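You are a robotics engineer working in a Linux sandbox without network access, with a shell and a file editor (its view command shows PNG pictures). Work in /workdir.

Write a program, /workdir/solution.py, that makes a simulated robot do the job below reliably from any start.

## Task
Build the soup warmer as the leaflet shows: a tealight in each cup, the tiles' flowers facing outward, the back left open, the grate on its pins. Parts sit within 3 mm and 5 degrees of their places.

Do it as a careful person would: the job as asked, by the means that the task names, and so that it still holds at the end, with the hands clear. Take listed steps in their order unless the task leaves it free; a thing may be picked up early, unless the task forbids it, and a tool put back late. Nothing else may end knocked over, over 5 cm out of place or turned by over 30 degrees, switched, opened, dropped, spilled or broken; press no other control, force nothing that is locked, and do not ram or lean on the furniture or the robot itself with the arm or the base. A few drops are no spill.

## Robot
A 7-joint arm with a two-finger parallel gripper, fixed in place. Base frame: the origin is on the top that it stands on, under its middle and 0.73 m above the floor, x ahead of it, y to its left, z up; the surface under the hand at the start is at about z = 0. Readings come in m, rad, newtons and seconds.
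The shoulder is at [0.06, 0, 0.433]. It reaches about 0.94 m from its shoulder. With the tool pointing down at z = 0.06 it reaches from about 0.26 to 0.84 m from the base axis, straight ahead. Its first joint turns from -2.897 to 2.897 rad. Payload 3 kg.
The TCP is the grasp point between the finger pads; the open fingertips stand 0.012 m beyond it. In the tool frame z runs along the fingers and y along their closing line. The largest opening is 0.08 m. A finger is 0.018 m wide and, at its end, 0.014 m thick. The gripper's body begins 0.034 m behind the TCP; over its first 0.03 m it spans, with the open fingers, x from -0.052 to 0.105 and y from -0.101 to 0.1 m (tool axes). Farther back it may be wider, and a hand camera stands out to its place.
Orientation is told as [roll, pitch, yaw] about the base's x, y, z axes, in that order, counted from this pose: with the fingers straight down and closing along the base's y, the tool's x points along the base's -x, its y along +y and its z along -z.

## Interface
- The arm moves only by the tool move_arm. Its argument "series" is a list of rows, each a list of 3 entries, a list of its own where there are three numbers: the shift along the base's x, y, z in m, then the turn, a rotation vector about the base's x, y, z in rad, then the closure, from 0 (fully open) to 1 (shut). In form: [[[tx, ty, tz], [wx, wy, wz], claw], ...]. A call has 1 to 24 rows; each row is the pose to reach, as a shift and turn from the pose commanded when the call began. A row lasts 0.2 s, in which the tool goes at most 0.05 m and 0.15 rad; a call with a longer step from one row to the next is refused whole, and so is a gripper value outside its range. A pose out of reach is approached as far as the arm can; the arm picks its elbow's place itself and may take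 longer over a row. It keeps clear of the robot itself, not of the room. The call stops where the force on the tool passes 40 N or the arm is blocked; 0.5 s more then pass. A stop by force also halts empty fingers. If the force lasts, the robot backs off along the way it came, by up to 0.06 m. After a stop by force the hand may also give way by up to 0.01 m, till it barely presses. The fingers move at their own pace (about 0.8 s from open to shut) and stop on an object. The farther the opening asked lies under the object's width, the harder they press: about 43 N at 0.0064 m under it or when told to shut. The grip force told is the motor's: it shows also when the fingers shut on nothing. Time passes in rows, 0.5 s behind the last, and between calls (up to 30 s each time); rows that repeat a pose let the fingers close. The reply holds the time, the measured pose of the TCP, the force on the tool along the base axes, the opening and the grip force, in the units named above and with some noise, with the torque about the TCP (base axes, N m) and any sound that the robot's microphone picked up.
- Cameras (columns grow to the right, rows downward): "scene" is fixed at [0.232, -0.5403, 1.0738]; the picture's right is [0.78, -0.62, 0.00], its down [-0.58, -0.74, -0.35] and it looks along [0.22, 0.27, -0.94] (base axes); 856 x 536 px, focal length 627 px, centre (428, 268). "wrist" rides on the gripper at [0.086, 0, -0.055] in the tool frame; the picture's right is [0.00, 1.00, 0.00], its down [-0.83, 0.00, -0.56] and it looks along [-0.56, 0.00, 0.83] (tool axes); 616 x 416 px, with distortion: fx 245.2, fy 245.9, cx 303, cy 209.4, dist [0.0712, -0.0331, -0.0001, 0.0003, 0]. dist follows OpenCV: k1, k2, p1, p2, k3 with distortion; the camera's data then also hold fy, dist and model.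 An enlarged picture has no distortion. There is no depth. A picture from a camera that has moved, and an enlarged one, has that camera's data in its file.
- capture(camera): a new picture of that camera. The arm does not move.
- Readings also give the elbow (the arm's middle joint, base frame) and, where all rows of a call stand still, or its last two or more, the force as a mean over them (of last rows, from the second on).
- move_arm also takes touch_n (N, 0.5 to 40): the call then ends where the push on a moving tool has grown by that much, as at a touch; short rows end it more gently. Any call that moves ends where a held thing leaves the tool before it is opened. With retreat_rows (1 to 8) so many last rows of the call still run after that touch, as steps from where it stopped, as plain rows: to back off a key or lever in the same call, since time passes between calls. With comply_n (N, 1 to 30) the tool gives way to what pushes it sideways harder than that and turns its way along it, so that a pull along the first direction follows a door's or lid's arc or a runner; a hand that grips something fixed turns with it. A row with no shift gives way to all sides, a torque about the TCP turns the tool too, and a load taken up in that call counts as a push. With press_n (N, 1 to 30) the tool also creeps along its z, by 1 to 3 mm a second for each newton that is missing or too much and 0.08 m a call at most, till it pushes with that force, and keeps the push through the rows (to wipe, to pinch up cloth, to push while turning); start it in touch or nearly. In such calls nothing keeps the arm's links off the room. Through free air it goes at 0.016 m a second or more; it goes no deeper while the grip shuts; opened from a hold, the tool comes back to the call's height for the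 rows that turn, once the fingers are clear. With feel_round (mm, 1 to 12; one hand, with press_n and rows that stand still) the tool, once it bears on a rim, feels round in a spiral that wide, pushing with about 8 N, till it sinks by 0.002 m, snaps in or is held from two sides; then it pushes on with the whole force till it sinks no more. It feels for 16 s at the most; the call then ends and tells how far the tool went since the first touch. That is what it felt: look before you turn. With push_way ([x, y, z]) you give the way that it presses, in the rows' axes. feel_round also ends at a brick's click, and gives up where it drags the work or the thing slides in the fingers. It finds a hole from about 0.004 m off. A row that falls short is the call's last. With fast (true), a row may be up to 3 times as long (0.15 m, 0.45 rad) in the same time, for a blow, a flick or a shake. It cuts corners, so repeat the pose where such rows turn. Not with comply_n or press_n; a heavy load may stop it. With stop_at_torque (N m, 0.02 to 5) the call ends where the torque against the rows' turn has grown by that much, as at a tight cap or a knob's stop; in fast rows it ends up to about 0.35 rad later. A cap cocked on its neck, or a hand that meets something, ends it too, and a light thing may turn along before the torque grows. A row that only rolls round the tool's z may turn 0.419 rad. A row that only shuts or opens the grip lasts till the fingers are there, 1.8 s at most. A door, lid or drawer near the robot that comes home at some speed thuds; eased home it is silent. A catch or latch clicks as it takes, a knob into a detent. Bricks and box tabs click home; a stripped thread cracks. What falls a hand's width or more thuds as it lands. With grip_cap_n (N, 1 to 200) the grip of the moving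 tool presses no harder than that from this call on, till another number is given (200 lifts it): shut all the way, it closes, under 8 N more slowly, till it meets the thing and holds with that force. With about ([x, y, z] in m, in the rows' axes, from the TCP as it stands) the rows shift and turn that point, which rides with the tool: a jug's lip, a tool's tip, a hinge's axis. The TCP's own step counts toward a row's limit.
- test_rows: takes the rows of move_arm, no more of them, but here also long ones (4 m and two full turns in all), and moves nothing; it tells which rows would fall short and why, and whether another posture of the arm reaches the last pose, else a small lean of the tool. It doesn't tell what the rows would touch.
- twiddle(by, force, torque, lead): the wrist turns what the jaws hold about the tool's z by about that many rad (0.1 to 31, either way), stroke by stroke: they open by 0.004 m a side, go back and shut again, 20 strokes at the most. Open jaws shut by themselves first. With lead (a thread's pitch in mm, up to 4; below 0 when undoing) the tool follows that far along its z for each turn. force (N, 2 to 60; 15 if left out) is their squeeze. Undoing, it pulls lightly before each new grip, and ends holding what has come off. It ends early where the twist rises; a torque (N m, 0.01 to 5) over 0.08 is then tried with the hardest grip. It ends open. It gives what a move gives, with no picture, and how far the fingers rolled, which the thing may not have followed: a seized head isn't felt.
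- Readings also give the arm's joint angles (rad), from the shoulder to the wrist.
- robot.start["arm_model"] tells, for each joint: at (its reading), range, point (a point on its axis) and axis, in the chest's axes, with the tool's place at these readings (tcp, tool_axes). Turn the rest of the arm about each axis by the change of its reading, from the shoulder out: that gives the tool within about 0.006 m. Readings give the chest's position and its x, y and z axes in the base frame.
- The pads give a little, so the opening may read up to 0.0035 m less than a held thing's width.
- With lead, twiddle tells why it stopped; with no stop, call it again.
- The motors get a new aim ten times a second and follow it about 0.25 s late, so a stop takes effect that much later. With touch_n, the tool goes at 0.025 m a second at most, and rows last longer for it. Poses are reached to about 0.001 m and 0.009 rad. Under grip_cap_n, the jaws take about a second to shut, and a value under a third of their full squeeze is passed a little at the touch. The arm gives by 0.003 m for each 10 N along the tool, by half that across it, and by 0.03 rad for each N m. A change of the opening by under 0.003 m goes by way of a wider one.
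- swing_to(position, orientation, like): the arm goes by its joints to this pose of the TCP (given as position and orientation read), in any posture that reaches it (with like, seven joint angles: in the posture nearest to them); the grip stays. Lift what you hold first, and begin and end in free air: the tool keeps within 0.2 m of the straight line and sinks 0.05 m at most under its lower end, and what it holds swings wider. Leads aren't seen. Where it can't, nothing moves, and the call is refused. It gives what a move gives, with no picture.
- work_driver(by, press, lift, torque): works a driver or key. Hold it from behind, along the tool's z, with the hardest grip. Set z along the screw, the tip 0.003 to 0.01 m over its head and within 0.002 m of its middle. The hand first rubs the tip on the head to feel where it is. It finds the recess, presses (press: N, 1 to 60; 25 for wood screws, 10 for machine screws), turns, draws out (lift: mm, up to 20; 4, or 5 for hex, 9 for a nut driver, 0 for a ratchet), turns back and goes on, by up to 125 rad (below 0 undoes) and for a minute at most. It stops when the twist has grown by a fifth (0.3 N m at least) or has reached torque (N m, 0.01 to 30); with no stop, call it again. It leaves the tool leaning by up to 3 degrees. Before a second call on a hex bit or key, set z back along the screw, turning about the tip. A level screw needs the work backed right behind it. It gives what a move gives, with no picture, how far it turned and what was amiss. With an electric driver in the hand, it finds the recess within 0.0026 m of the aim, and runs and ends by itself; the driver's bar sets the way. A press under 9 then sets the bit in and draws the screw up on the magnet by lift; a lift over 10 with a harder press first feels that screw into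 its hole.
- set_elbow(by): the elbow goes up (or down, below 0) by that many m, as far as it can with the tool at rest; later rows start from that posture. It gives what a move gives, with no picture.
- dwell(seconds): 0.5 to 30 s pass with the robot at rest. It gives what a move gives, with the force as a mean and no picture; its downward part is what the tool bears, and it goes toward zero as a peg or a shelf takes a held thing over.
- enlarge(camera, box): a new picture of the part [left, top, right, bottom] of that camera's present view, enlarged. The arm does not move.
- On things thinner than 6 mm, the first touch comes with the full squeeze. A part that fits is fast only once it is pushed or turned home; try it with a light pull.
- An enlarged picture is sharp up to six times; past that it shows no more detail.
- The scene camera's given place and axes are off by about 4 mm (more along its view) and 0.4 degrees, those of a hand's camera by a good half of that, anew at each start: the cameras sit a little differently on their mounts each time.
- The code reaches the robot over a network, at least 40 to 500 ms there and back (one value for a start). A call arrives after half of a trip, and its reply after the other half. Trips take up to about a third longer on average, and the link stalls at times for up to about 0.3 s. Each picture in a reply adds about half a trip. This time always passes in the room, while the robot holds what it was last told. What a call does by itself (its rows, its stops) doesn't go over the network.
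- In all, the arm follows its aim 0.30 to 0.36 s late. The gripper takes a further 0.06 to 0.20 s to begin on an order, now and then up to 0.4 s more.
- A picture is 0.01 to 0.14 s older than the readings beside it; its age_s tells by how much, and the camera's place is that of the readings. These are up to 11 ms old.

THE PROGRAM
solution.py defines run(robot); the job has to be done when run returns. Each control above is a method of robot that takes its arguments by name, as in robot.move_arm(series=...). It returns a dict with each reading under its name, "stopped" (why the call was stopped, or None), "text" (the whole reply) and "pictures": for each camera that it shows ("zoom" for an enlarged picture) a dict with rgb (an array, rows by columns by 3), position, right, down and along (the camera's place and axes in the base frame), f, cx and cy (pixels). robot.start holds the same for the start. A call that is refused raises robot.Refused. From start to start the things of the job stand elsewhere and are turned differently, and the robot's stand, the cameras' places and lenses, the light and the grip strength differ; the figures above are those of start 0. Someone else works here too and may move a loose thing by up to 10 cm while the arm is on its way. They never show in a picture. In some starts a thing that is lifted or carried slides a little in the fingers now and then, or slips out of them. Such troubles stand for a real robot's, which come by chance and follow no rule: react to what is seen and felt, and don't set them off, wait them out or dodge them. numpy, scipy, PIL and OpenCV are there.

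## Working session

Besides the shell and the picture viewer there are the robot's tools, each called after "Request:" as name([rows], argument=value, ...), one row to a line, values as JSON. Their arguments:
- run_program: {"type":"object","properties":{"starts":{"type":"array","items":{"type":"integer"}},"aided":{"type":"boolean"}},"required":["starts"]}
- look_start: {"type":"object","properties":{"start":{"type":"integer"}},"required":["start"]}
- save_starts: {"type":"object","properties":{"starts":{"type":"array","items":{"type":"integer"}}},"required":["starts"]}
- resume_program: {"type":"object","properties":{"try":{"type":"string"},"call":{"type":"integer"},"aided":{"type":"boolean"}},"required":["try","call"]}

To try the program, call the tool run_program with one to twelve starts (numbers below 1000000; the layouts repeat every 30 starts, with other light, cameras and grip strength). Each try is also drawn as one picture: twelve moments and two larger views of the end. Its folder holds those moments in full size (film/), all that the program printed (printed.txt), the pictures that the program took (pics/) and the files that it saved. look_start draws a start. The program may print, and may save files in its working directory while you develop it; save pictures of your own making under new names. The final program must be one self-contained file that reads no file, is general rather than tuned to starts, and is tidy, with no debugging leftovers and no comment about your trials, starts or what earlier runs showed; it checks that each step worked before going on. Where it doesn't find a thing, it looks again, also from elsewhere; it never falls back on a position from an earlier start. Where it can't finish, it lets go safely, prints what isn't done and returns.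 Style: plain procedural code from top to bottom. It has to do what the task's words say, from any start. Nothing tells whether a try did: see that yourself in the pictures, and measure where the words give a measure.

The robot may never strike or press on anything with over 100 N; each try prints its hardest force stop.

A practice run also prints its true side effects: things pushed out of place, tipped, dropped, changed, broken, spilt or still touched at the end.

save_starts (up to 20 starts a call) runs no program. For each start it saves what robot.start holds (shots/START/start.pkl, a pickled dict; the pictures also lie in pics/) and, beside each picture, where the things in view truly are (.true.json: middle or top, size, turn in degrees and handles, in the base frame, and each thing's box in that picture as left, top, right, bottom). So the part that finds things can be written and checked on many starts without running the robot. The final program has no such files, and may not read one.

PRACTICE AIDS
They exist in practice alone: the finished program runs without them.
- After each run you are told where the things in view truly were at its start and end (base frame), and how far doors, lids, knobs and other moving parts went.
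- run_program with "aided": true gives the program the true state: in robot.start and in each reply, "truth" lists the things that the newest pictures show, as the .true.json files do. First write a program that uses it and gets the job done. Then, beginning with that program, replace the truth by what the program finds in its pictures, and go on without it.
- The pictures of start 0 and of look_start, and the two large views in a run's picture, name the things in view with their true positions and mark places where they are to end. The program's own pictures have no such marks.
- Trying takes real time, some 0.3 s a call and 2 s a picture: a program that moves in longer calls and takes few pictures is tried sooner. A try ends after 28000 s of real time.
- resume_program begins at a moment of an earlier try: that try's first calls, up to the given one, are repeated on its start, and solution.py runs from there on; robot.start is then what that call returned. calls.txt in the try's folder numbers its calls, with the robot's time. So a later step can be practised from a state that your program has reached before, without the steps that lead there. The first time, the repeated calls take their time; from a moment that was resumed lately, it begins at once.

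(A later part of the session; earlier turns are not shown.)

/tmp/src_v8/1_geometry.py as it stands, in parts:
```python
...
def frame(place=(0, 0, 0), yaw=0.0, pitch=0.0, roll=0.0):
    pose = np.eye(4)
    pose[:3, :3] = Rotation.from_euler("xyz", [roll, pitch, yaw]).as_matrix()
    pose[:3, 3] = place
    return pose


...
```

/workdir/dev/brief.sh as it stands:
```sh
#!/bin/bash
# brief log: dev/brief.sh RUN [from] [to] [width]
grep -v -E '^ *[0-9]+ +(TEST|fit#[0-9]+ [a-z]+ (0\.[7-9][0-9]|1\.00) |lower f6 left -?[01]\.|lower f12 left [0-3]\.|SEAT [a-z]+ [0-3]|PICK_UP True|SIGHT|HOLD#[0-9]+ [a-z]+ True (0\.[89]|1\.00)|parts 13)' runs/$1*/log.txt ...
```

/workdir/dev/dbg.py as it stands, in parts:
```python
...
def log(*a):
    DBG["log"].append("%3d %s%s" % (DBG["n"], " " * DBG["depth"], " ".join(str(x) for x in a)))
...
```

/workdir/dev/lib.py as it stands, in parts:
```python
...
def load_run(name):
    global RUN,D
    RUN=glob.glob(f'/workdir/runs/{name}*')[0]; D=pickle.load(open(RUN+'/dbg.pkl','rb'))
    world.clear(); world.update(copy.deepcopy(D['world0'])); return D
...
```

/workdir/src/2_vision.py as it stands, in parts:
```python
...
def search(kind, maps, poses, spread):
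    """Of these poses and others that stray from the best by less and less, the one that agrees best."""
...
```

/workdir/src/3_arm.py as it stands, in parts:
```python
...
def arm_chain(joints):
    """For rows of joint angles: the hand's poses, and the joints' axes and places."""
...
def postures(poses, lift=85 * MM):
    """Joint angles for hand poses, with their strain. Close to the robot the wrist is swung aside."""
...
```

View /workdir/runs/022_start190/film.png

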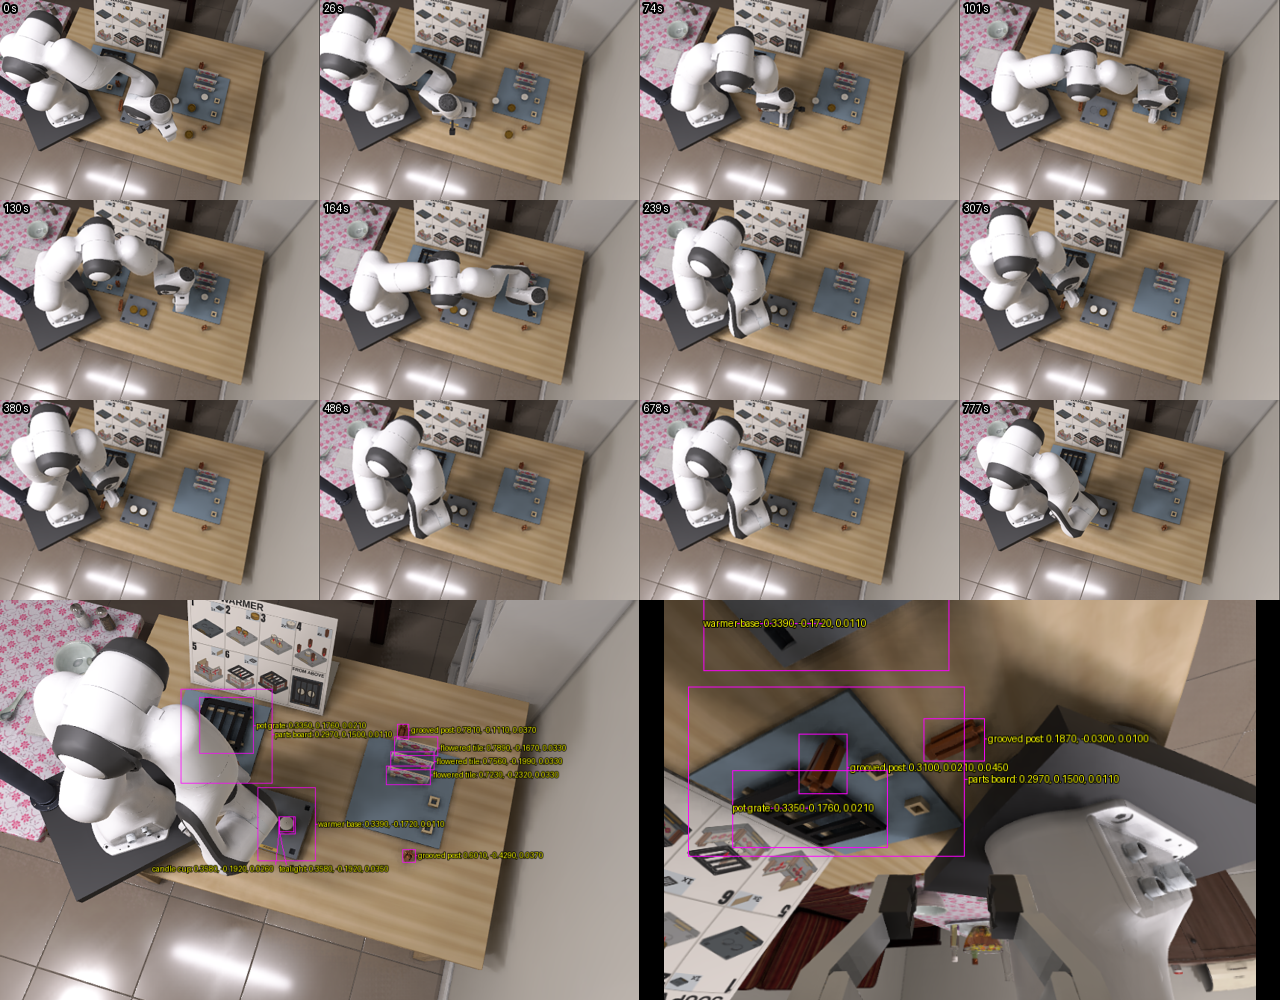

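```bash
cd /workdir && dev/brief.sh 022_start201 140 300 230 | grep -v 'fit#' | head -90
```

```text
146 CHOOSE post cost 2.1 part (275.8 88.5 45.1 y24.1 t0.1) hand (276.8 86.1 65.5 y-65.9 t26.0) -> (260.8 -103.4 67.9 y-43.4 t26.0) 
149 MOVE {} z215.1 F [-1.2, 0.2, -0.3] gap 0.0307 out of reach, approached as far as the arm can: row 1 (row 1: joint 4 at its end (1 is at the shoulder); short by 0.006 m and 0.0 rad)
149 TRAVEL failed (276.6 86.0 161.6 y-65.9 t26.0) (282.3 88.0 215.1 y-65.9 t26.0)
150 LOSE post (275.8 88.5 45.1 y24.1 t0.1)
150 PICK_UP False gap 30.7
150 LOOK_AROUND [275.77 88.46]
154 DISCOVER post [152, 154] ['(275.0 88.0 44.5 y24.4 t0.1)E(-1.0 -0.0 -0.5 y0 t0)'] doubts []
154 CHOOSE post cost 4.2 part (275.0 88.0 44.5 y24.4 t0.1) hand (276.1 85.6 64.9 y-65.6 t25.9) -> (260.8 -103.4 67.9 y-43.4 t26.0) 
158 LOCATE post 1.47 (275.6 88.1 44.5 y24.1 t0.2) E(-0.4 0.1 -0.5 y0 t0)
160 LOCATE post 1.53 (275.7 87.9 44.5 y23.9 t0.0) E(-0.3 -0.1 -0.5 y-0 t0)
164 REFUSED swing_to {'position': [0.2607782065136969, -0.10340440672933883, 0.22868580728537535], 'orientation': [8.201025420434549e-05, 0.4536578610244346, -0.7577623383039507], 'like': [-1.4586041343815352, -0.50611425 it found
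165 MOVE {} z205.0 F [0.2, -0.2, -0.5] gap 0.0197 out of reach, approached as far as the arm can: row 13 (row 13: joint 5, 6 at its end (1 is at the shoulder); short by 0.008 m and 0.052 rad)
165 TRAVEL failed (260.8 -103.4 118.9 y-43.4 t26.0) (344.4 -75.0 205.0 y-43.2 t21.0)
168 MOVE {} z217.7 F [0.5, 0.3, 0.2] gap 0.0197 out of reach, approached as far as the arm can: row 3 (row 3: joint 5, 6 at its end (1 is at the shoulder); short by 0.008 m and 0.035 rad)
169 REFUSED swing_to {'position': [0.2609586195363456, -0.10380347369882596, 0.17883674853860076], 'orientation': [-0.0009490071668861177, 0.4508618937666662, -0.757416613285357], 'like': [-0.5152506381030024, -0.07459028 it found
170 MOVE {} z173.6 F [-0.4, -0.1, -0.5] gap 0.0197 out of reach, approached as far as the arm can: row 14 (row 14: joint 5, 6 at its end (1 is at the shoulder); short by 0.008 m and 0.052 rad)
170 TRAVEL failed (261.0 -103.8 119.9 y-43.4 t25.8) (320.1 -128.1 173.6 y-42.8 t17.8)
173 MOVE {} z187.1 F [-0.4, 0.0, -0.5] gap 0.0197 out of reach, approached as far as the arm can: row 3 (row 3: joint 5, 6 at its end (1 is at the shoulder); short by 0.009 m and 0.017 rad)
174 REFUSED swing_to {'position': [0.2609913267368939, -0.10346950051114445, 0.17579995829937828], 'orientation': [0.0006127050320260952, 0.45198329696876893, -0.7569858966591114], 'like': [-0.5160303317215932, -0.0605111 it found
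175 MOVE {} z171.7 F [0.5, 1.1, -0.9] gap 0.0197 out of reach, approached as far as the arm can: row 15 (row 15: joint 5, 6 at its end (1 is at the shoulder); short by 0.009 m and 0.052 rad)
175 TRAVEL failed (261.0 -103.5 120.0 y-43.4 t25.9) (320.9 -136.5 171.7 y-42.4 t17.4)
178 MOVE {} z184.8 F [-1.0, 0.6, -0.2] gap 0.0197 out of reach, approached as far as the arm can: row 3 (row 3: joint 5, 6 at its end (1 is at the shoulder); short by 0.008 m and 0.017 rad)
179 REFUSED swing_to {'position': [0.26094272730921014, -0.10352871519061246, 0.17527211271421764], 'orientation': [0.0005723401273252104, 0.4530147569843992, -0.7581440198355017], 'like': [-0.517011928347134, -0.05759513 it found
180 MOVE {} z171.4 F [-0.2, 0.9, 0.1] gap 0.0197 out of reach, approached as far as the arm can: row 15 (row 15: joint 5, 6 at its end (1 is at the shoulder); short by 0.009 m and 0.052 rad)
180 TRAVEL failed (260.9 -103.5 120.0 y-43.5 t26.0) (321.2 -137.5 171.4 y-42.5 t17.3)
183 MOVE {} z185.4 F [0.3, -0.8, -0.4] gap 0.0197 out of reach, approached as far as the arm can: row 3 (row 3: joint 5, 6 at its end (1 is at the shoulder); short by 0.007 m and 0.035 rad)
184 REFUSED swing_to {'position': [0.2611793074816254, -0.10351364164569475, 0.1750641138704459], 'orientation': [0.0003852222349795542, 0.4524556823574484, -0.7574727076433436], 'like': [-0.5164149415575372, -0.056480378 it found
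185 MOVE {} z171.5 F [-0.1, -0.2, 0.0] gap 0.0197 out of reach, approached as far as the arm can: row 15 (row 15: joint 5, 6 at its end (1 is at the shoulder); short by 0.009 m and 0.052 rad)
185 TRAVEL failed (261.2 -103.5 120.0 y-43.4 t25.9) (321.9 -137.4 171.5 y-42.9 t17.8)
188 MOVE {} z185.5 F [0.5, 0.5, -0.1] gap 0.0197 out of reach, approached as far as the arm can: row 3 (row 3: joint 5, 6 at its end (1 is at the shoulder); short by 0.008 m and 0.035 rad)
189 REFUSED swing_to {'position': [0.26103215323358114, -0.10362676041994828, 0.17650275411525052], 'orientation': [0.0007521838931778269, 0.45175216008101193, -0.7584186101577122], 'like': [-0.5163801724085192, -0.063644 it found
190 MOVE {} z173.1 F [0.4, 1.2, -0.4] gap 0.0197 out of reach, approached as far as the arm can: row 15 (row 15: joint 5, 6 at its end (1 is at the shoulder); short by 0.009 m and 0.052 rad)
190 TRAVEL failed (261.0 -103.6 120.0 y-43.5 t25.9) (321.8 -138.6 173.1 y-43.0 t17.5)
192 SET_DOWN
193 MOVE {} z187.1 F [-1.0, 0.8, -1.3] gap 0.0197 out of reach, approached as far as the arm can: row 3 (row 3: joint 5, 6 at its end (1 is at the shoulder); short by 0.009 m and 0.035 rad)
194 REFUSED swing_to {'position': [0.42036374351504124, -0.35234280581751887, 0.17627892636210551], 'orientation': [0.0012214128002647207, 0.452551821839168, -0.7756606178700662], 'like': [-0.7755066919150191, 0.513386270 it found
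195 MOVE {} z178.4 F [0.3, -0.6, -0.9] gap 0.0197 out of reach, approached as far as the arm can: row 13 (row 13: joint 5, 6 at its end (1 is at the shoulder); short by 0.007 m and 0.105 rad)
195 TRAVEL failed (420.4 -352.3 88.0 y-44.5 t25.9) (521.0 -351.2 178.4 y-35.0 t35.1)
197 MOVE {'touch_n': 4} z179.6 F [0.3, 0.2, -0.2] gap 0.0197 out of reach, approached as far as the arm can: row 4 (row 4: joint 5, 6 at its end (1 is at the shoulder); short by 0.004 m and 0.052 rad)
197 lower f4 left 136.5 off [95.77 2.24] 51.3
198 MOVE {} z184.3 F [-0.4, -0.3, 0.1] gap 0.031 out of reach, approached as far as the arm can: row 5 (row 5: joint 5, 6 at its end (1 is at the shoulder); short by 0.01 m and 0.0 rad) / heard: thud
199 MOVE {} z190.0 F [0.5, 0.5, 0.3] gap 0.031 out of reach, approached as far as the arm can: row 5 (row 5: joint 5, 6 at its end (1 is at the shoulder); short by 0.01 m and 0.0 rad)
199 CHOOSE post cost 6.5 part (531.5 -350.5 33.8 y29.5 t51.2) hand (516.8 -349.8 48.2 y-35.3 t33.6) -> (260.7 -103.1 67.9 y-43.4 t26.0) 
200 MOVE {} z203.5 F [0.0, 0.3, 1.0] gap 0.031 out of reach, approached as far as the arm can: row 3 (row 3: joint 5, 6 at its end (1 is at the shoulder); short by 0.028 m and 0.017 rad)
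203 LOSE post (531.5 -350.5 33.8 y29.5 t51.2)
203 DISCOVER post [203] ['(568.3 -253.1 18.1 y33.8 t90.1)E(0.3 -0.1 0.1 y-0 t90)'] doubts []
203 PICK_UP False gap 31.0
203 CHOOSE post cost -1.8 part (568.3 -253.1 18.1 y33.8 t90.1) hand (568.3 -253.1 40.2 y20.0 t0.0) -> (500.7 -235.0 40.2 y20.0 t0.0) SLIDE
208 MOVE {'touch_n': 3} z40.4 F [0.3, 0.6, 0.5] gap 0.0 stopped in row 10: touch
208 lower f3 left 12.2 off [-0.24 -0.59] 0.2
209 MOVE {'press_n': 5, 'push_way': [0, 0, -1]} z40.1 F [2.0, -0.1, 4.7] gap 0.0 mean force: [1.43, 0.14, 4.11]
210 LOSE post (502.0 -235.1 18.1 y33.6 t90.1)
210 LOOK_AROUND [ 501.95 -235.12]
214 DISCOVER post [212, 214] ['(500.8 -235.2 18.1 y33.1 t90.1)E(-0.2 -0.2 0.1 y-1 t90)'] doubts []
214 CHOOSE post cost 6.3 part (500.8 -235.2 18.1 y33.1 t90.1) hand (516.4 -225.0 25.5 y33.1 t42.1) -> (423.3 -355.2 55.2 y135.6 t48.0) SPOT
221 SET_DOWN
226 MOVE {'touch_n': 4} z55.8 F [0.1, -0.5, 0.8] gap 0.0195 stopped in row 19: touch
226 lower f4 left 13.7 off [-0.34 0.2 ] 0.3
227 CHOOSE post cost 1.5 part (417.7 -349.9 36.6 y135.8 t0.3) hand (419.5 -351.6 57.0 y-44.2 t25.7) -> (260.7 -103.1 67.9 y-43.4 t26.0) 
244 CHOOSE tile cost 0.3 part (675.8 -178.9 34.9 y-44.9 t0.1) hand (675.8 -178.9 50.9 y-44.9 t0.1) -> (398.1 -143.5 63.0 y46.6 t0.0) 
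260 MOVE {'touch_n': 12} z63.8 F [-1.0, -0.7, 1.2] gap 0.0036 stopped in row 13: touch
260 lower f12 left 5.0 off [0.21 0.44] 0.4
262 CHOOSE tile cost 0.5 part (708.4 -146.2 34.7 y-44.8 t0.1) hand (707.9 -145.7 51.6 y-44.8 t6.1) -> (395.7 -52.3 63.9 y136.6 t6.0) 
278 MOVE {'touch_n': 12} z64.8 F [0.5, -0.1, -0.6] gap 0.0034 stopped in row 13: touch
278 lower f12 left 4.1 off [ 0.54 -0.1 ] 0.3
280 CHOOSE tile cost 0.7 part (741.0 -114.2 33.3 y-44.8 t0.1) hand (742.6 -115.9 51.5 y135.2 t19.1) -> (307.7 -147.6 65.3 y136.6 t19.0) 
296 MOVE {'touch_n': 12} z66.4 F [0.1, 0.5, 1.1] gap 0.0035 stopped in row 13: touch
296 lower f12 left 4.0 off [ 0.23 -0.1 ] 0.3
298 LOOK_AROUND [350.95 -98.87 11.04]
```

```bash
cd /workdir && grep -n -B3 -A3 '40 N\|passed' runs/022_start209/log.txt | cut -c1-260 | head -30; echo; dev/brief.sh 022_start188 178 215 200 | grep -v 'fit#' | head -40; echo; dev/brief.sh 022_start203 262 299 200 | grep -v 'fit#' | head -30
```

```text
13- 36  lower f6 left -0.0 off [ 0.47 -0.19] 0.4
14- 37  HOLD#20 cup True 0.97 [-0.06 -0.02  0.05] [ 0.04 -0.05 -0.  ] E(0.6 -0.1 -0.1 y0 t0)
15- 38  lower f12 left 1.4 off [ 0.24 -0.06] 0.4
16: 39 MOVE {} z34.5 F [-0.2, -0.4, 2.3] T [-0.04, -0.08, 0.01] gap 0.0551 stops so far: 1, the hardest at 40 N / stopped in row 1: the force on the tool passed its limit at 40 N (the readings are from after the stop)
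17- 41   fit#21 cup 1.00 [0.04 -0.38 -1.16 | 0.1 0.0 0.0] E(0.6 0.3 -0.6 y0 t0)
18- 41 SEAT cup 1
19- 41 CHOOSE cup cost 0.3 part (659.2 -357.0 13.6 y5.8 t0.0) hand (658.7 -357.6 24.0 y-129.2 t6.0) -> (391.4 -37.2 36.9 y-30.0 t6.0)  t96 [-0.21  0.39 -0.01  2.72 -0.09  0.03 -0.92]
--
37- 72 HOLD#31 tealight True 0.98 [ 0.97 -0.25 -0.03] [-0.02 -0.48 -0.  ] E(-0.2 0.1 -0.4 y0 t0)
38- 73  lower f6 left -0.2 off [ 0.51 -0.85] 0.3
39- 74  HOLD#32 tealight True 0.98 [-0.26 -0.07  0.28] [-0.01  1.22 -0.  ] E(0.6 0.5 0.0 y0 t0)
40: 75   MOVE {'touch_n': 12} z47.2 F [-3.5, 1.2, 11.4] T [0.0, -0.05, 0.01] gap 0.0366 stops so far: 1, the hardest at 40 N
41- 75  lower f12 left 3.9 off [0.06 0.1 ] 0.3
42- 77   fit#33 tealight 1.00 [0.89 -0.80 -0.46 | 0.6 -0.3 -0.0] E(0.1 0.1 -0.4 y0 t0)
43- 77 SEAT tealight 1
--
50- 89 HOLD#37 tealight True 0.95 [ 1.58 -0.22 -4.34] [-0.13 -2.2  -0.01] E(1.6 -0.7 -0.8 y0 t1)
51- 90  lower f6 left -0.5 off [0.8  0.38] 0.4
52- 91  HOLD#38 tealight True 0.98 [-0.44 -0.07  0.4 ] [0.02 1.24 0.  ] E(0.3 -0.2 0.3 y0 t2)
53: 92   MOVE {'touch_n': 12} z51.6 F [-1.9, -0.2, 6.1] T [-0.03, 0.04, -0.01] gap 0.0361 stops so far: 1, the hardest at 40 N
54- 92  lower f12 left 1.8 off [ 0.55 -0.08] 0.2
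55- 94   fit#39 tealight 1.00 [0.53 -0.54 0.30 | -0.1 0.3 0.0] E(0.4 -0.2 0.3 y0 t0)
56- 94 SEAT tealight 0
--
75-121 HOLD#49 post True 0.97 [ 0.19 -0.16 -0.88] [ 0.15 -0.13  0.05] E(1.1 0.2 -0.6 y-0 t1)
76-122  lower f6 left 0.8 off [ 0.55 -0.27] 0.3
77-123  HOLD#50 post True 0.99 [-0.15 -0.03  0.05] [0.02 0.04 0.02] E(1.3 0.7 -0.8 y-0 t0)
78:124   MOVE {'touch_n': 12} z68.9 F [-0.5, 0.4, 0.2] T [-0.01, -0.03, -0.03] gap 0.0197 stops so far: 1, the hardest at 40 N / stopped in row 10: touch
79-124  lower f12 left 1.3 off [-0.12  0.62] 0.3
80-126   fit#51 post 1.00 [-0.00 0.34 -0.92 | -0.0 -0.4 0.0] E(0.6 0.7 -1.4 y-0 t0)

181 lower f6 left 2.6 off [-1.07 -0.41] 0.2
182 LOSE tile (711.7 -214.5 33.2 y-44.9 t0.5)
182 PICK_UP False gap 14.6
182 LOOK_AROUND [ 711.7 -214.54]
187 DISCOVER tile [185, 187] ['(711.7 -214.4 33.5 y-45.1 t0.1)E(0.7 0.6 0.5 y-0 t0)'] doubts []
187 CHOOSE tile cost 0.2 part (744.4 -181.7 33.4 y-44.9 t0.2) hand (744.4 -181.7 49.4 y-44.9 t0.2) -> (414.2 -217.9 63.0 y48.8 t0.0) 
201 INSERT False gap 3.9
206 INSERT False gap 3.9
213 MOVE {'touch_n': 12} z62.3 F [-2.5, 0.8, 1.1] gap 0.0039 stopped in row 14: touch
213 lower f12 left 5.8 off [ 1.31 -0.69] 0.5
215 CHOOSE tile cost 0.2 part (777.0 -149.2 33.4 y-45.0 t0.3) hand (776.5 -148.8 50.2 y135.0 t6.0) -> (408.1 -126.4 63.9 y-41.1 t6.0) 

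262 HOLD#212 grate True 0.71 [ 0.01 -0. -0.03] [ 0.05 -0.02 0.01] E(-0.3 -0.1 -0.4 y-0 t13)
264 LOOK_AROUND [ 333.62 -197.81 11.01]
268 LOCATE base 0.68 (334.6 -198.0 11.0 y-5.4 t0.0) E(0.6 -1.0 0.0 y1 t0)
269 HOLD#216 grate True 0.68 [ 0.01 0. -0. ] [ 0.03 -0. 0.01] E(0.3 -0.4 -0.5 y0 t13)
271 LOOK_AROUND [ 333.62 -197.81 11.01]
275 LOCATE base 0.63 (333.9 -198.0 11.0 y-5.5 t0.0) E(-0.1 -1.0 0.0 y0 t0)
276 HOLD#220 grate True 0.69 [ 0. -0.01 -0.03] [ 0.02 -0.01 0. ] E(-0.8 -0.5 -0.0 y-0 t13)
276 SET_DOWN
279 HOLD#221 grate True 0.73 [ 0.06 0.01 -0.03] [-0.02 -0.08 0.02] E(-0.5 -0.7 -0.1 y-0 t0)
280 MOVE {'touch_n': 4} z14.5 F [0.2, 0.2, -1.6] gap 0.0075 stopped in row 20: touch
280 lower f4 left 15.3 off [ 0.04 -2.07] 0.2
281 CHOOSE grate cost 3.5 part (370.0 -416.1 4.7 y126.7 t0.1) hand (369.4 -416.5 15.0 y-143.3 t6.1) -> (333.5 -198.5 90.9 y-95.5 t6.0) 
285 LOCATE grate 1.56 (369.7 -416.3 4.8 y126.6 t0.2) E(-0.3 -0.3 -0.2 y-0 t0)
287 LOCATE grate 1.48 (369.6 -416.3 4.9 y126.6 t0.2) E(-0.4 -0.3 -0.1 y-0 t0)
293 HOLD#242 grate True 0.63 [-0.57 -0.16 -0.31] [-0.06 -0.06 -0.02] E(0.2 -0.5 0.3 y0 t0)
295 HOLD#243 grate True 0.66 [ 0.02 -0.12 -0.01] [0.07 0.01 0.02] E(-0.2 -0.7 -0.2 y0 t0)
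296 MOVE {'touch_n': 12} z91.3 F [-0.2, 0.5, -2.0] gap 0.0076 stopped in row 8: touch
299 END cpu 126 t 641
```

```bash
cd /workdir && grep REFUSED runs/022_start*/log.txt | sed 's/.*\(it found\|Refused\)/\1/' | cut -c1-220 | sort | uniq -c; python - <<'E'
import pickle,numpy as np
np.set_printoptions(precision=2,suppress=True,linewidth=200)
D=pickle.load(open('runs/022_start201/dbg.pkl','rb'))
for n,k,r in D['moves']:
    if 140<=n<=204:
        print(n,'swing' if 'like' in k else 'rows%d'%len(k['series']),np.array(r['position'])*1000,np.array(r['joint angles']),np.array(k['like']) if 'like' in k else '')
E
sed -n 160,166p runs/022_start201/calls.txt | cut -c1-400
```

```text
     13 it found no way there; nothing moved
142 rows11 [352.6 -10.1  83.3] [-0.21  0.41  0.11  2.7   0.53  0.45  0.14] 
144 rows10 [351.6 -10.1  68.7] [-0.21  0.47  0.12  2.68  0.54  0.42  0.12] 
145 rows10 [352.  -10.4 137.4] [-0.18  0.2   0.07  2.77  0.45  0.59  0.22] 
147 rows3 [351.6 -11.1 190.8] [-0.18  0.    0.04  2.8   0.37  0.75  0.3 ] 
148 swing [313.9 101.  215.3] [-0.68 -0.39  1.    2.97  1.13  0.87  0.45] [-0.64 -0.36  0.95  2.97  1.11  0.85  0.47]
149 rows5 [282.3  88.  215.1] [-0.9  -0.89  1.31  3.03  1.4   1.35  0.31] 
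151 swing [347.6 165.9 192.5] [ 0.54  0.05  0.01  2.72 -0.14  0.69 -3.3 ] [ 0.57  0.05 -0.02  2.72 -0.14  0.7  -3.3 ]
153 swing [381.6  83.4 192.6] [ 0.36  0.05 -0.14  2.72  0.15  0.69 -3.  ] [ 0.21  0.05  0.02  2.72  0.14  0.7  -2.99]
155 rows3 [380.7  83.3 234.7] [ 0.36 -0.09 -0.14  2.72  0.1   0.82 -2.96] 
156 swing [275.8  85.5 203. ] [-1.25  0.79  1.42  2.69  2.46 -0.56 -1.2 ] [-1.25  0.77  1.41  2.68  2.49 -0.55 -1.25]
157 rows5 [276.9  85.5 161. ] [-1.11  0.8   1.24  2.68  2.35 -0.46 -1.16] 
159 rows4 [276.7  85.9 105.3] [-0.89  0.82  0.99  2.64  2.21 -0.31 -1.07] 
161 rows13 [276.4  85.4  65.5] [-0.72  0.84  0.81  2.6   2.13 -0.2  -1.01] 
162 rows3 [276.5  85.3  65.5] [-0.72  0.84  0.81  2.61  2.13 -0.19 -1.  ] 
163 rows7 [276.9  85.2 227.8] [-1.32  0.69  1.47  2.67  2.68 -0.57 -1.41] 
165 rows19 [344.4 -75.  205. ] [-1.45  0.57  1.06  2.43  2.85 -0.57 -2.6 ] 
168 rows3 [343.6 -73.5 217.7] [-1.51  0.53  1.13  2.45  2.88 -0.57 -2.6 ] 
170 rows19 [ 320.1 -128.1  173.6] [-1.33  0.56  0.78  2.38  2.86 -0.57 -2.75] 
173 rows3 [ 319.  -127.4  187.1] [-1.38  0.52  0.83  2.4   2.88 -0.57 -2.76] 
175 rows20 [ 320.9 -136.5  171.7] [-1.34  0.57  0.78  2.37  2.85 -0.57 -2.77] 
178 rows3 [ 321.  -136.5  184.8] [-1.38  0.53  0.82  2.39  2.87 -0.57 -2.78] 
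180 rows20 [ 321.2 -137.5  171.4] [-1.33  0.57  0.77  2.36  2.85 -0.57 -2.77] 
183 rows3 [ 320.4 -137.8  185.4] [-1.38  0.52  0.82  2.39  2.87 -0.57 -2.78] 
185 rows20 [ 321.9 -137.4  171.5] [-1.34  0.58  0.77  2.36  2.85 -0.57 -2.77] 
188 rows3 [ 320.9 -137.   185.5] [-1.38  0.52  0.81  2.39  2.88 -0.57 -2.78] 
190 rows20 [ 321.8 -138.6  173.1] [-1.35  0.57  0.78  2.36  2.86 -0.57 -2.78] 
193 rows3 [ 320.6 -138.7  187.1] [-1.39  0.52  0.82  2.39  2.88 -0.57 -2.78] 
195 rows24 [ 521.  -351.2  178.4] [-1.48  1.06  0.89  1.58  2.86 -0.57 -3.22] 
197 rows24 [ 516.2 -350.1  179.6] [-1.48  1.04  0.88  1.59  2.86 -0.57 -3.2 ] 
198 rows10 [ 515.9 -349.8  184.3] [-1.48  1.03  0.89  1.6   2.86 -0.58 -3.2 ] 
199 rows10 [ 515.4 -348.9  190. ] [-1.49  1.01  0.89  1.62  2.86 -0.57 -3.19] 
200 rows6 [ 514.3 -348.2  203.5] [-1.5   0.98  0.91  1.64  2.86 -0.57 -3.17] 
201 swing [ 485.3 -394.2  285.9] [-1.09  0.26  0.27  2.21  0.87  0.64 -0.85] [-1.12  0.26  0.3   2.21  0.86  0.63 -0.84]
202 rows6 [ 485.5 -393.5  147.5] [-1.1   0.59  0.3   2.12  1.04  0.44 -1.12] 
204 swing [ 568.8 -252.9  108. ] [-0.46  0.64  0.    2.1  -0.01  0.4  -0.8 ] [-0.46  0.64  0.    2.1   0.    0.4  -0.81]
160 356.1 s enlarge
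161 361.9 s move_arm
162 363.8 s move_arm
163 366.7 s move_arm
164 370.6 s move_arm
165 370.9 s capture
166 371.4 s enlarge
```

```bash
cd /workdir && python - <<'E'
import pickle,numpy as np,glob
np.set_printoptions(precision=2,suppress=True,linewidth=200)
for f in sorted(glob.glob('runs/02[12]_*/dbg.pkl')):
    D=pickle.load(open(f,'rb'))
    q=[(n,np.array(r['joint angles'])) for n,k,r in D['moves']]
    fl=[(n,x) for n,x in q if abs(x[4])>1.0]
    print(f[5:18],len(fl),[(n,round(x[4],1),round(x[5],1)) for n,x in fl][:40:3])
E
```

```text
021_start157/ 0 []
021_start160/ 14 [(128, np.float64(1.2), np.float64(0.2)), (132, np.float64(1.4), np.float64(-0.0)), (653, np.float64(1.5), np.float64(1.2)), (658, np.float64(1.3), np.float64(0.5)), (667, np.float64(1.3), np.float64(0.5))]
021_start161/ 0 []
021_start165/ 0 []
021_start170/ 0 []
021_start172/ 0 []
021_start173/ 5 [(243, np.float64(-1.7), np.float64(0.3)), (264, np.float64(-1.7), np.float64(0.3))]
021_start175/ 0 []
021_start176/ 5 [(163, np.float64(-1.8), np.float64(0.9)), (169, np.float64(-1.9), np.float64(0.9))]
021_start177/ 0 []
021_start178/ 6 [(237, np.float64(-2.1), np.float64(1.0)), (241, np.float64(-2.2), np.float64(1.2))]
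021_start179/ 0 []
022_start182/ 0 []
022_start188/ 3 [(141, np.float64(-2.5), np.float64(-0.5))]
022_start190/ 42 [(115, np.float64(-2.4), np.float64(-0.6)), (126, np.float64(-2.4), np.float64(-0.6)), (142, np.float64(-2.4), np.float64(-0.6)), (153, np.float64(-2.4), np.float64(-0.6)), (169, np.float64(-2.4), np.float64(-0.6)), (180, np.float64(-2.4), np.float64(-0.6)), (196, np.float64(-2.4), np.float64(-0.6)), (207, np.float64(-2.4), np.float64(-0.6)), (223, np.float64(-2.4), np.float64(-0.6)), (234, np.float64(-2.4), np.float64(-0.6)), (250, np.float64(-2.4), np.float64(-0.6)), (261, np.float64(-2.4), np.float64(-0.6)), (277, np.float64(-2.4), np.float64(-0.6)), (288, np.float64(-2.4), np.float64(-0.6))]
022_start192/ 6 [(136, np.float64(-1.1), np.float64(0.1)), (142, np.float64(-1.1), np.float64(-0.1))]
022_start193/ 2 [(161, np.float64(1.0), np.float64(0.3))]
022_start197/ 18 [(162, np.float64(-2.1), np.float64(-0.3)), (167, np.float64(-2.2), np.float64(0.1)), (171, np.float64(-2.4), np.float64(-0.6)), (175, np.float64(-2.4), np.float64(-0.4)), (187, np.float64(1.4), np.float64(1.4)), (193, np.float64(2.0), np.float64(0.4))]
022_start200/ 1 [(19, np.float64(-1.0), np.float64(0.2))]
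022_start201/ 31 [(148, np.float64(1.1), np.float64(0.9)), (157, np.float64(2.3), np.float64(-0.5)), (162, np.float64(2.1), np.float64(-0.2)), (168, np.float64(2.9), np.float64(-0.6)), (175, np.float64(2.8), np.float64(-0.6)), (183, np.float64(2.9), np.float64(-0.6)), (190, np.float64(2.9), np.float64(-0.6)), (197, np.float64(2.9), np.float64(-0.6)), (200, np.float64(2.9), np.float64(-0.6)), (330, np.float64(-2.5), np.float64(0.2)), (357, np.float64(-2.6), np.float64(0.2))]
022_start203/ 5 [(242, np.float64(-1.6), np.float64(0.2)), (263, np.float64(-1.6), np.float64(0.2))]
022_start206/ 5 [(157, np.float64(-1.8), np.float64(0.9)), (163, np.float64(-1.9), np.float64(0.9))]
022_start208/ 0 []
022_start209/ 0 []
```

```bash
cd /workdir && cat dev/lib.py | head -80; cat dev/t23.py
```

```text
import pickle,glob,sys,time,json,os
for f in sorted(glob.glob('/workdir/src/*.py')): exec(compile(open(f).read(),f,'exec'))
np.set_printoptions(precision=1,suppress=True,linewidth=200)
def load_survey(n):
    d=glob.glob(f'/workdir/runs/00[78]_start{n}')[0]
    D=pickle.load(open(d+'/D.pkl','rb'))
    T=list({tuple(x['centre']):x for _,_,t in D for x in t}.values())
    world.clear(); world.update(mount=np.eye(4),gap=0.08,held=None,hold=None,parts=[],lost=[],tall=np.zeros(MAP_POINTS.shape[:2],np.float32))
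    views=[]; st=pickle.load(open(f'/workdir/shots/{n}/start.pkl','rb')); note(st); learn_arm(st); learn_lens(st['pictures']['wrist'])
    for c,(p,R),_ in D:
        H=np.eye(4); H[:3,:3]=R@np.diag([-1,1,-1]); H[:3,3]=p; world['hand']=H; views.append(make_view(c)); views[-1]['rgb']=rgb_of(views[-1])
    return views,T
def rgb_of(v): return (np.clip(cv2.cvtColor(v['lab'],cv2.COLOR_Lab2RGB),0,1)*255).astype(np.uint8)
COL=dict(wood=(90,70,40),blue=(0,0,255),slate=(0,200,200),white=(255,255,255),black=(0,120,0),copper=(255,80,0),gold=(255,255,0),pink=(255,0,255))
def classes(v):
    im=np.zeros(v['lab'].shape,np.uint8)
    for k,c in COL.items(): im[shows(v,k)]=c
    return im
def save(ims,cols,name='/workdir/v/a.png',scale=1):
    ims=[cv2.resize(i,None,fx=scale,fy=scale,interpolation=cv2.INTER_AREA if scale<1 else cv2.INTER_CUBIC) for i in ims]
    h=max(i.shape[0] for i in ims); w=max(i.shape[1] for i in ims)
    M=np.zeros((-(-len(ims)//cols)*h,cols*w,3),np.uint8)
    for k,i in enumerate(ims): M[k//cols*h:k//cols*h+i.shape[0],k%cols*w:k%cols*w+i.shape[1]]=i
    cv2.imwrite(name,M[...,::-1])
def truth_pose(t):
    return frame(t['centre'],yaw=t['yaw']*DEG)
def draw_part(im,part,pose,v,col=(0,255,0),sc=1):
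    pts,tan,o=visible_edges(part,pose,v)
    if len(pts):
        for u,oo in zip(project(v,apply(pose,pts)),o):
            cv2.circle(im,tuple(np.round((u+.5)*sc*16-8).astype(int)),10,col if oo else (255,0,255),-1,cv2.LINE_AA,4)
def crop(v,part,poses,r=0.06,size=300):
    c=project(v,poses[0][:3,3]); h=r*pixels_per_metre(v,poses[0][:3,3]); sc=size/(2*h)
    M=np.array([[sc,0,size/2-sc*c[0]],[0,sc,size/2-sc*c[1]]]); im=cv2.warpAffine(rgb_of(v),M,(size,size),flags=cv2.INTER_CUBIC)
    for pose,col in zip(poses,[(0,255,0),(255,0,0),(0,0,255)]):
        pts,tan,o=visible_edges(part,pose,v)
        if len(pts):
            for u,oo in zip(project(v,apply(pose,pts)),o):
                cv2.circle(im,tuple(np.round(((u-c)*sc+size/2)*16).astype(int)),16 if oo else 6,col,-1,cv2.LINE_AA,4)
    return im
import copy
def load_run(name):
    global RUN,D
    RUN=glob.glob(f'/workdir/runs/{name}*')[0]; D=pickle.load(open(RUN+'/dbg.pkl','rb'))
    world.clear(); world.update(copy.deepcopy(D['world0'])); return D
def get_view(n,tall=False):
    f=sorted([g for g in glob.glob(f'{RUN}/pics/*.png') if '/000_' not in g],key=lambda g:int(g.split('/')[-1].split('_')[0]))[sorted(D['pics']).index(n)]; meta=D['pics'][n]
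    world['gap']=meta['gap']; keep=world['held']
    world['held']=meta['held'] and dict(kind=meta['held'][0],pose=meta['held'][1])
    v=make_view(dict(meta,rgb=cv2.imread(f)[...,::-1].copy())); world['held']=keep; v['n']=n
    return cover_tall_things(v) if tall else v
def get_fit(k):
    F=D['fits'][k]; world['mount']=F['mount']; world['parts']=[dict(kind=a,pose=b,slot=None) for a,b in F['others']]
    return dict(kind=F['kind'],pose=F['pose'],slot=None),[get_view(n) for n in F['views']],F
def overlay(v,part,poses):
    im=rgb_of(v).copy()
    for p,c in zip(poses,[(0,255,0),(255,0,0),(0,0,255)]): draw_part(im,part,p,v,c)
    return im
def truth_of(n,kind,near):
    ts=[t for t in D['tr'][n] or [] if kind in t['name']]
    return min(ts,key=lambda t:np.linalg.norm(t['centre']-near[:3,3])) if ts else None
def recalibrate():
    V=[get_view(n) for n in sorted(D['pics'])[:11]]; pose=base()['pose']; keep=world['parts']; world['parts']=[]; world['mount']=np.eye(4)
    for reach in (8*MM,2*MM): pose,s=fit(dict(kind='base'),V,pose,[0.01, 0.01, 0.02 * MM, 2e-4, 2e-4, 0.1] + [5 * MM] * 3 + [0.01] * 3,reach)
    world['parts']=keep; base()['pose']=pose
def remap():
    V=[get_view(n) for n in sorted(D['pics'])[:7]]; map_tall_things(V)
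# dry plan of whole job from world0 of runs, with posture + arrival check
exec(open('/workdir/dev/tplan.py').read().split("if __name__")[0])
_choose=choose
def choose(kind):
    plan=_choose(kind)
    if plan:
        part=plan['part']; pick=part['pose']@plan['grip']; o=[]
        for h,z in ((pick,part['pose'][2,3]+height_under(kind,part['pose'])+.08),(plan['place'],plan['place'][2,3]+DEPTH[kind]+.04)):
            h2=backed_off(h,z); j,s=postures(np.array([h,h2])); top,j2=raised(h2,0)
            o.append('%.1f,%.1f%s'%(j[0,4],j2[4],'!%.0f'%(apart(top,h2)*1000) if apart(top,h2)>.001 else '') if abs(j[:,4]).max()>1 or apart(top,h2)>.001 else '')
        if any(o): print('    ',kind,'%.1f'%plan['cost'],'q5',o)
    return plan
for run in sys.argv[1:]:
    load_run(run); t0=time.time(); print(run,dry(),'%.0fs'%(time.time()-t0))
```

```bash
cd /workdir && cat > dev/t24.py <<'E'
# swings: dip / stray along linear joint path for all swings, refused or not
exec(open('/workdir/dev/lib.py').read())
import re,ast
np.set_printoptions(precision=2,suppress=True)
rows=[]
for run in sorted(glob.glob('/workdir/runs/02[12]_*')):
    load_run(run.split('/')[-1]); M=D['moves']
    def stats(q0,q1):
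        P=arm_chain(np.linspace(q0,q1,41))[0][:,:3,3]
        line=np.linspace(P[0],P[-1],200)
        return min(P[0,2],P[-1,2])-P[:,2].min(), np.linalg.norm(P[:,None]-line,axis=2).min(1).max()
    for (n0,k0,r0),(n,k,r) in zip(M,M[1:]):
        if 'like' in k: rows.append((run[-12:],n,*stats(np.array(r0['joint angles']),np.array(r['joint angles'])),np.abs(np.array(r0['joint angles'])-r['joint angles'])[4]))
    for l in open(run+'/log.txt'):
        if 'REFUSED swing' in l:
            n=int(l.split()[0]); pos=ast.literal_eval(re.search(r"'position': (\[.*?\])",l).group(1)); ori=ast.literal_eval(re.search(r"'orientation': (\[.*?\])",l).group(1))
            r0=[m for m in M if m[0]<n][-1][2]; q0=np.array(r0['joint angles'])
            goal=frame(pos,*ori[::-1]); j,s=postures(goal[None],0.01)
            print(run[-12:],n,q0,j[0],np.array(stats(q0,j[0])),np.array(r0['position']),np.array(pos))
R=np.array([r[2:] for r in rows]); print(len(R),'max dip',np.sort(R[:,0])[-6:],'max stray',np.sort(R[:,1])[-6:])
for r in rows:
    if r[4]>1.5: print(r[0],r[1],np.array(r[2:]))
E
python dev/t24.py
```

```text
022_start197 170 [ 0.73  0.41 -0.56  2.75 -2.22 -0.38 -0.51] [-0.28  0.47  0.33  2.43  0.21  0.16 -1.24] [0.02 0.07] [0.24 0.1  0.14] [0.56 0.04 0.14]
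022_start201 164 [-1.32  0.69  1.47  2.67  2.68 -0.57 -1.41] [-1.46 -0.51  1.08  2.93  0.62  1.06 -0.26] [0.05 0.15] [0.28 0.09 0.23] [ 0.26 -0.1   0.23]
022_start201 169 [-1.51  0.53  1.13  2.45  2.88 -0.57 -2.6 ] [-0.52 -0.07 -0.01  2.96  0.16  0.7   0.09] [0.02 0.14] [ 0.34 -0.07  0.22] [ 0.26 -0.1   0.18]
022_start201 174 [-1.38  0.52  0.83  2.4   2.88 -0.57 -2.76] [-0.52 -0.06 -0.01  2.96  0.16  0.69  0.09] [0.02 0.12] [ 0.32 -0.13  0.19] [ 0.26 -0.1   0.18]
022_start201 179 [-1.38  0.53  0.82  2.39  2.87 -0.57 -2.78] [-0.52 -0.06 -0.    2.96  0.16  0.69  0.09] [0.02 0.12] [ 0.32 -0.14  0.18] [ 0.26 -0.1   0.18]
022_start201 184 [-1.38  0.52  0.82  2.39  2.87 -0.57 -2.78] [-0.52 -0.06 -0.    2.96  0.16  0.69  0.09] [0.02 0.12] [ 0.32 -0.14  0.19] [ 0.26 -0.1   0.18]
022_start201 189 [-1.38  0.52  0.81  2.39  2.88 -0.57 -2.78] [-0.52 -0.06 -0.01  2.96  0.16  0.69  0.09] [0.02 0.12] [ 0.32 -0.14  0.19] [ 0.26 -0.1   0.18]
022_start201 194 [-1.39  0.52  0.82  2.39  2.88 -0.57 -2.78] [-0.78  0.51  0.    2.02  0.    1.06  0.  ] [0.03 0.1 ] [ 0.32 -0.14  0.19] [ 0.42 -0.35  0.18]
022_start201 323 [-0.24  0.24 -0.16  2.71 -2.53  0.14 -0.25] [-0.38 -0.27 -0.03  2.8   0.19  0.9   0.39] [0.   0.09] [ 0.35 -0.1   0.14] [ 0.36 -0.11  0.27]
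022_start201 332 [-0.25  0.24 -0.15  2.72 -2.53  0.15 -0.24] [-0.38 -0.27 -0.03  2.8   0.19  0.9   0.39] [0.   0.09] [ 0.35 -0.1   0.14] [ 0.36 -0.11  0.27]
022_start201 341 [-0.25  0.24 -0.15  2.72 -2.53  0.15 -0.25] [-0.38 -0.27 -0.03  2.8   0.19  0.9   0.39] [0.   0.09] [ 0.35 -0.1   0.14] [ 0.36 -0.11  0.27]
022_start201 350 [-0.24  0.24 -0.15  2.72 -2.54  0.15 -0.24] [-0.38 -0.27 -0.03  2.8   0.19  0.9   0.39] [0.   0.09] [ 0.35 -0.1   0.14] [ 0.36 -0.11  0.27]
022_start201 359 [-0.27  0.23 -0.12  2.72 -2.55  0.15 -0.22] [-0.38 -0.27 -0.03  2.8   0.19  0.9   0.39] [0.   0.09] [ 0.35 -0.1   0.14] [ 0.36 -0.11  0.27]
1506 max dip [0.03 0.05 0.05 0.07 0.08 0.09] max stray [0.13 0.13 0.14 0.15 0.16 0.18]
021_start173 243 [0.   0.02 1.51]
021_start173 245 [0.   0.05 1.89]
021_start173 250 [0.   0.02 1.51]
021_start173 252 [0.   0.05 1.9 ]
021_start173 259 [0.   0.05 1.9 ]
021_start173 264 [0.   0.02 1.51]
021_start173 266 [0.   0.05 1.9 ]
021_start173 273 [0.   0.05 1.89]
021_start176 163 [0.   0.08 1.84]
021_start176 172 [0.01 0.04 1.88]
021_start178 237 [0.   0.02 2.11]
021_start178 243 [0.   0.07 2.25]
022_start188 141 [0.02 0.15 2.79]
022_start188 146 [0.03 0.14 2.81]
022_start190 115 [0.01 0.11 1.96]
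022_start190 118 [0.01 0.11 2.25]
022_start190 124 [0.01 0.11 1.97]
022_start190 127 [0.01 0.11 2.27]
022_start190 133 [0.01 0.1  2.08]
022_start190 136 [0.01 0.11 2.27]
022_start190 142 [0.01 0.11 2.06]
022_start190 145 [0.01 0.11 2.25]
022_start190 151 [0.01 0.1  2.06]
022_start190 154 [0.01 0.11 2.26]
022_start190 160 [0.01 0.11 1.94]
022_start190 163 [0.01 0.11 2.25]
022_start190 169 [0.01 0.11 2.02]
022_start190 172 [0.01 0.11 2.25]
022_start190 178 [0.01 0.11 1.95]
022_start190 181 [0.01 0.11 2.26]
022_start190 187 [0.01 0.11 2.04]
022_start190 190 [0.01 0.11 2.25]
022_start190 196 [0.01 0.11 2.02]
022_start190 199 [0.01 0.11 2.25]
022_start190 205 [0.01 0.11 1.94]
022_start190 208 [0.01 0.11 2.25]
022_start190 214 [0.01 0.1  2.04]
022_start190 217 [0.01 0.11 2.25]
022_start190 223 [0.01 0.11 1.99]
022_start190 226 [0.01 0.11 2.25]
022_start190 232 [0.01 0.1  2.07]
022_start190 235 [0.01 0.11 2.27]
022_start190 241 [0.01 0.11 2.03]
022_start190 244 [0.01 0.11 2.25]
022_start190 250 [0.01 0.11 2.04]
022_start190 253 [0.01 0.11 2.27]
022_start190 259 [0.01 0.11 1.98]
022_start190 262 [0.01 0.11 2.27]
022_start190 268 [0.01 0.11 2.02]
022_start190 271 [0.01 0.11 2.25]
022_start190 277 [0.01 0.11 2.06]
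022_start190 280 [0.01 0.11 2.27]
022_start190 286 [0.01 0.11 1.96]
022_start190 289 [0.01 0.11 2.26]
022_start190 295 [0.01 0.11 2.01]
022_start192 147 [0.01 0.05 1.82]
022_start197 162 [0.   0.07 2.31]
022_start197 178 [0.08 0.16 2.67]
022_start197 198 [0.   0.02 1.94]
022_start201 151 [0.   0.07 1.54]
022_start201 156 [0.09 0.12 2.36]
022_start201 201 [0.02 0.1  1.98]
022_start201 321 [0.   0.05 2.67]
022_start201 330 [0.   0.05 2.68]
022_start201 339 [0.   0.05 2.67]
022_start201 348 [0.   0.05 2.68]
022_start201 357 [0.   0.05 2.69]
022_start203 244 [0.   0.06 1.77]
022_start203 251 [0.   0.06 1.78]
022_start203 258 [0.   0.06 1.8 ]
022_start203 265 [0.   0.06 1.79]
022_start203 272 [0.   0.06 1.8 ]
022_start206 157 [0.   0.08 1.85]
022_start206 166 [0.01 0.03 1.86]
```

```bash
cd /workdir && dev/brief.sh 022_start203 236 256 200 | head -40; python - <<'E'
import pickle,glob,numpy as np
n=0
for f in sorted(glob.glob('/workdir/runs/*/dbg.pkl')):
    D=pickle.load(open(f,'rb')); tr=D.get('tr') or {}
    b=[t['centre'] for k in sorted(tr) for t in tr[k] or [] if 'base' in t['name']]
    if b:
        n+=1; d=np.linalg.norm(np.array(b)-b[0],axis=1).max()
        if d>0.003: print(f,round(d*1000))
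print(n)
E
```

```text
236 fit#197 base 0.00 [0.00 0.00 0.00 | 0.0 0.0 0.0] E(-0.4 -0.8 0.0 y0 t0)
236 LOOK_AROUND [ 333.62 -197.81 11.01]
240 LOCATE base 0.64 (334.0 -197.9 11.0 y-5.5 t0.0) E(0.0 -0.9 0.0 y1 t0)
241 HOLD#200 grate True 0.67 [ 0.07 -0.3 0.21] [-0.27 0.05 -0.03] E(-0.9 -0.3 -0.4 y-0 t13)
243 fit#201 base 0.12 [-0.00 0.05 0.00 | 0.0 -0.0 0.1] E(-0.4 -0.8 0.0 y1 t0)
243 LOOK_AROUND [ 333.62 -197.81 11.01]
247 LOCATE base 0.63 (333.9 -197.7 11.0 y-5.5 t0.0) E(-0.1 -0.7 0.0 y0 t0)
248 HOLD#204 grate True 0.68 [ 0.02 -0.06 -0.03] [ 0.13 -0.02 0.03] E(-0.8 -0.1 -0.6 y-0 t13)
250 fit#205 base 0.12 [0.00 -0.04 -0.00 | -0.0 -0.0 0.1] E(-0.4 -0.9 0.0 y1 t0)
250 LOOK_AROUND [ 333.62 -197.81 11.01]
254 LOCATE base 0.64 (333.9 -197.9 11.0 y-5.4 t0.0) E(-0.1 -0.9 0.0 y1 t0)
255 HOLD#208 grate True 0.69 [-0.01 0. -0.05] [ 0.09 -0.01 0.04] E(-0.8 -0.6 0.4 y-0 t13)
/workdir/runs/010_start13/dbg.pkl 270
/workdir/runs/021_start172/dbg.pkl 306
66
```

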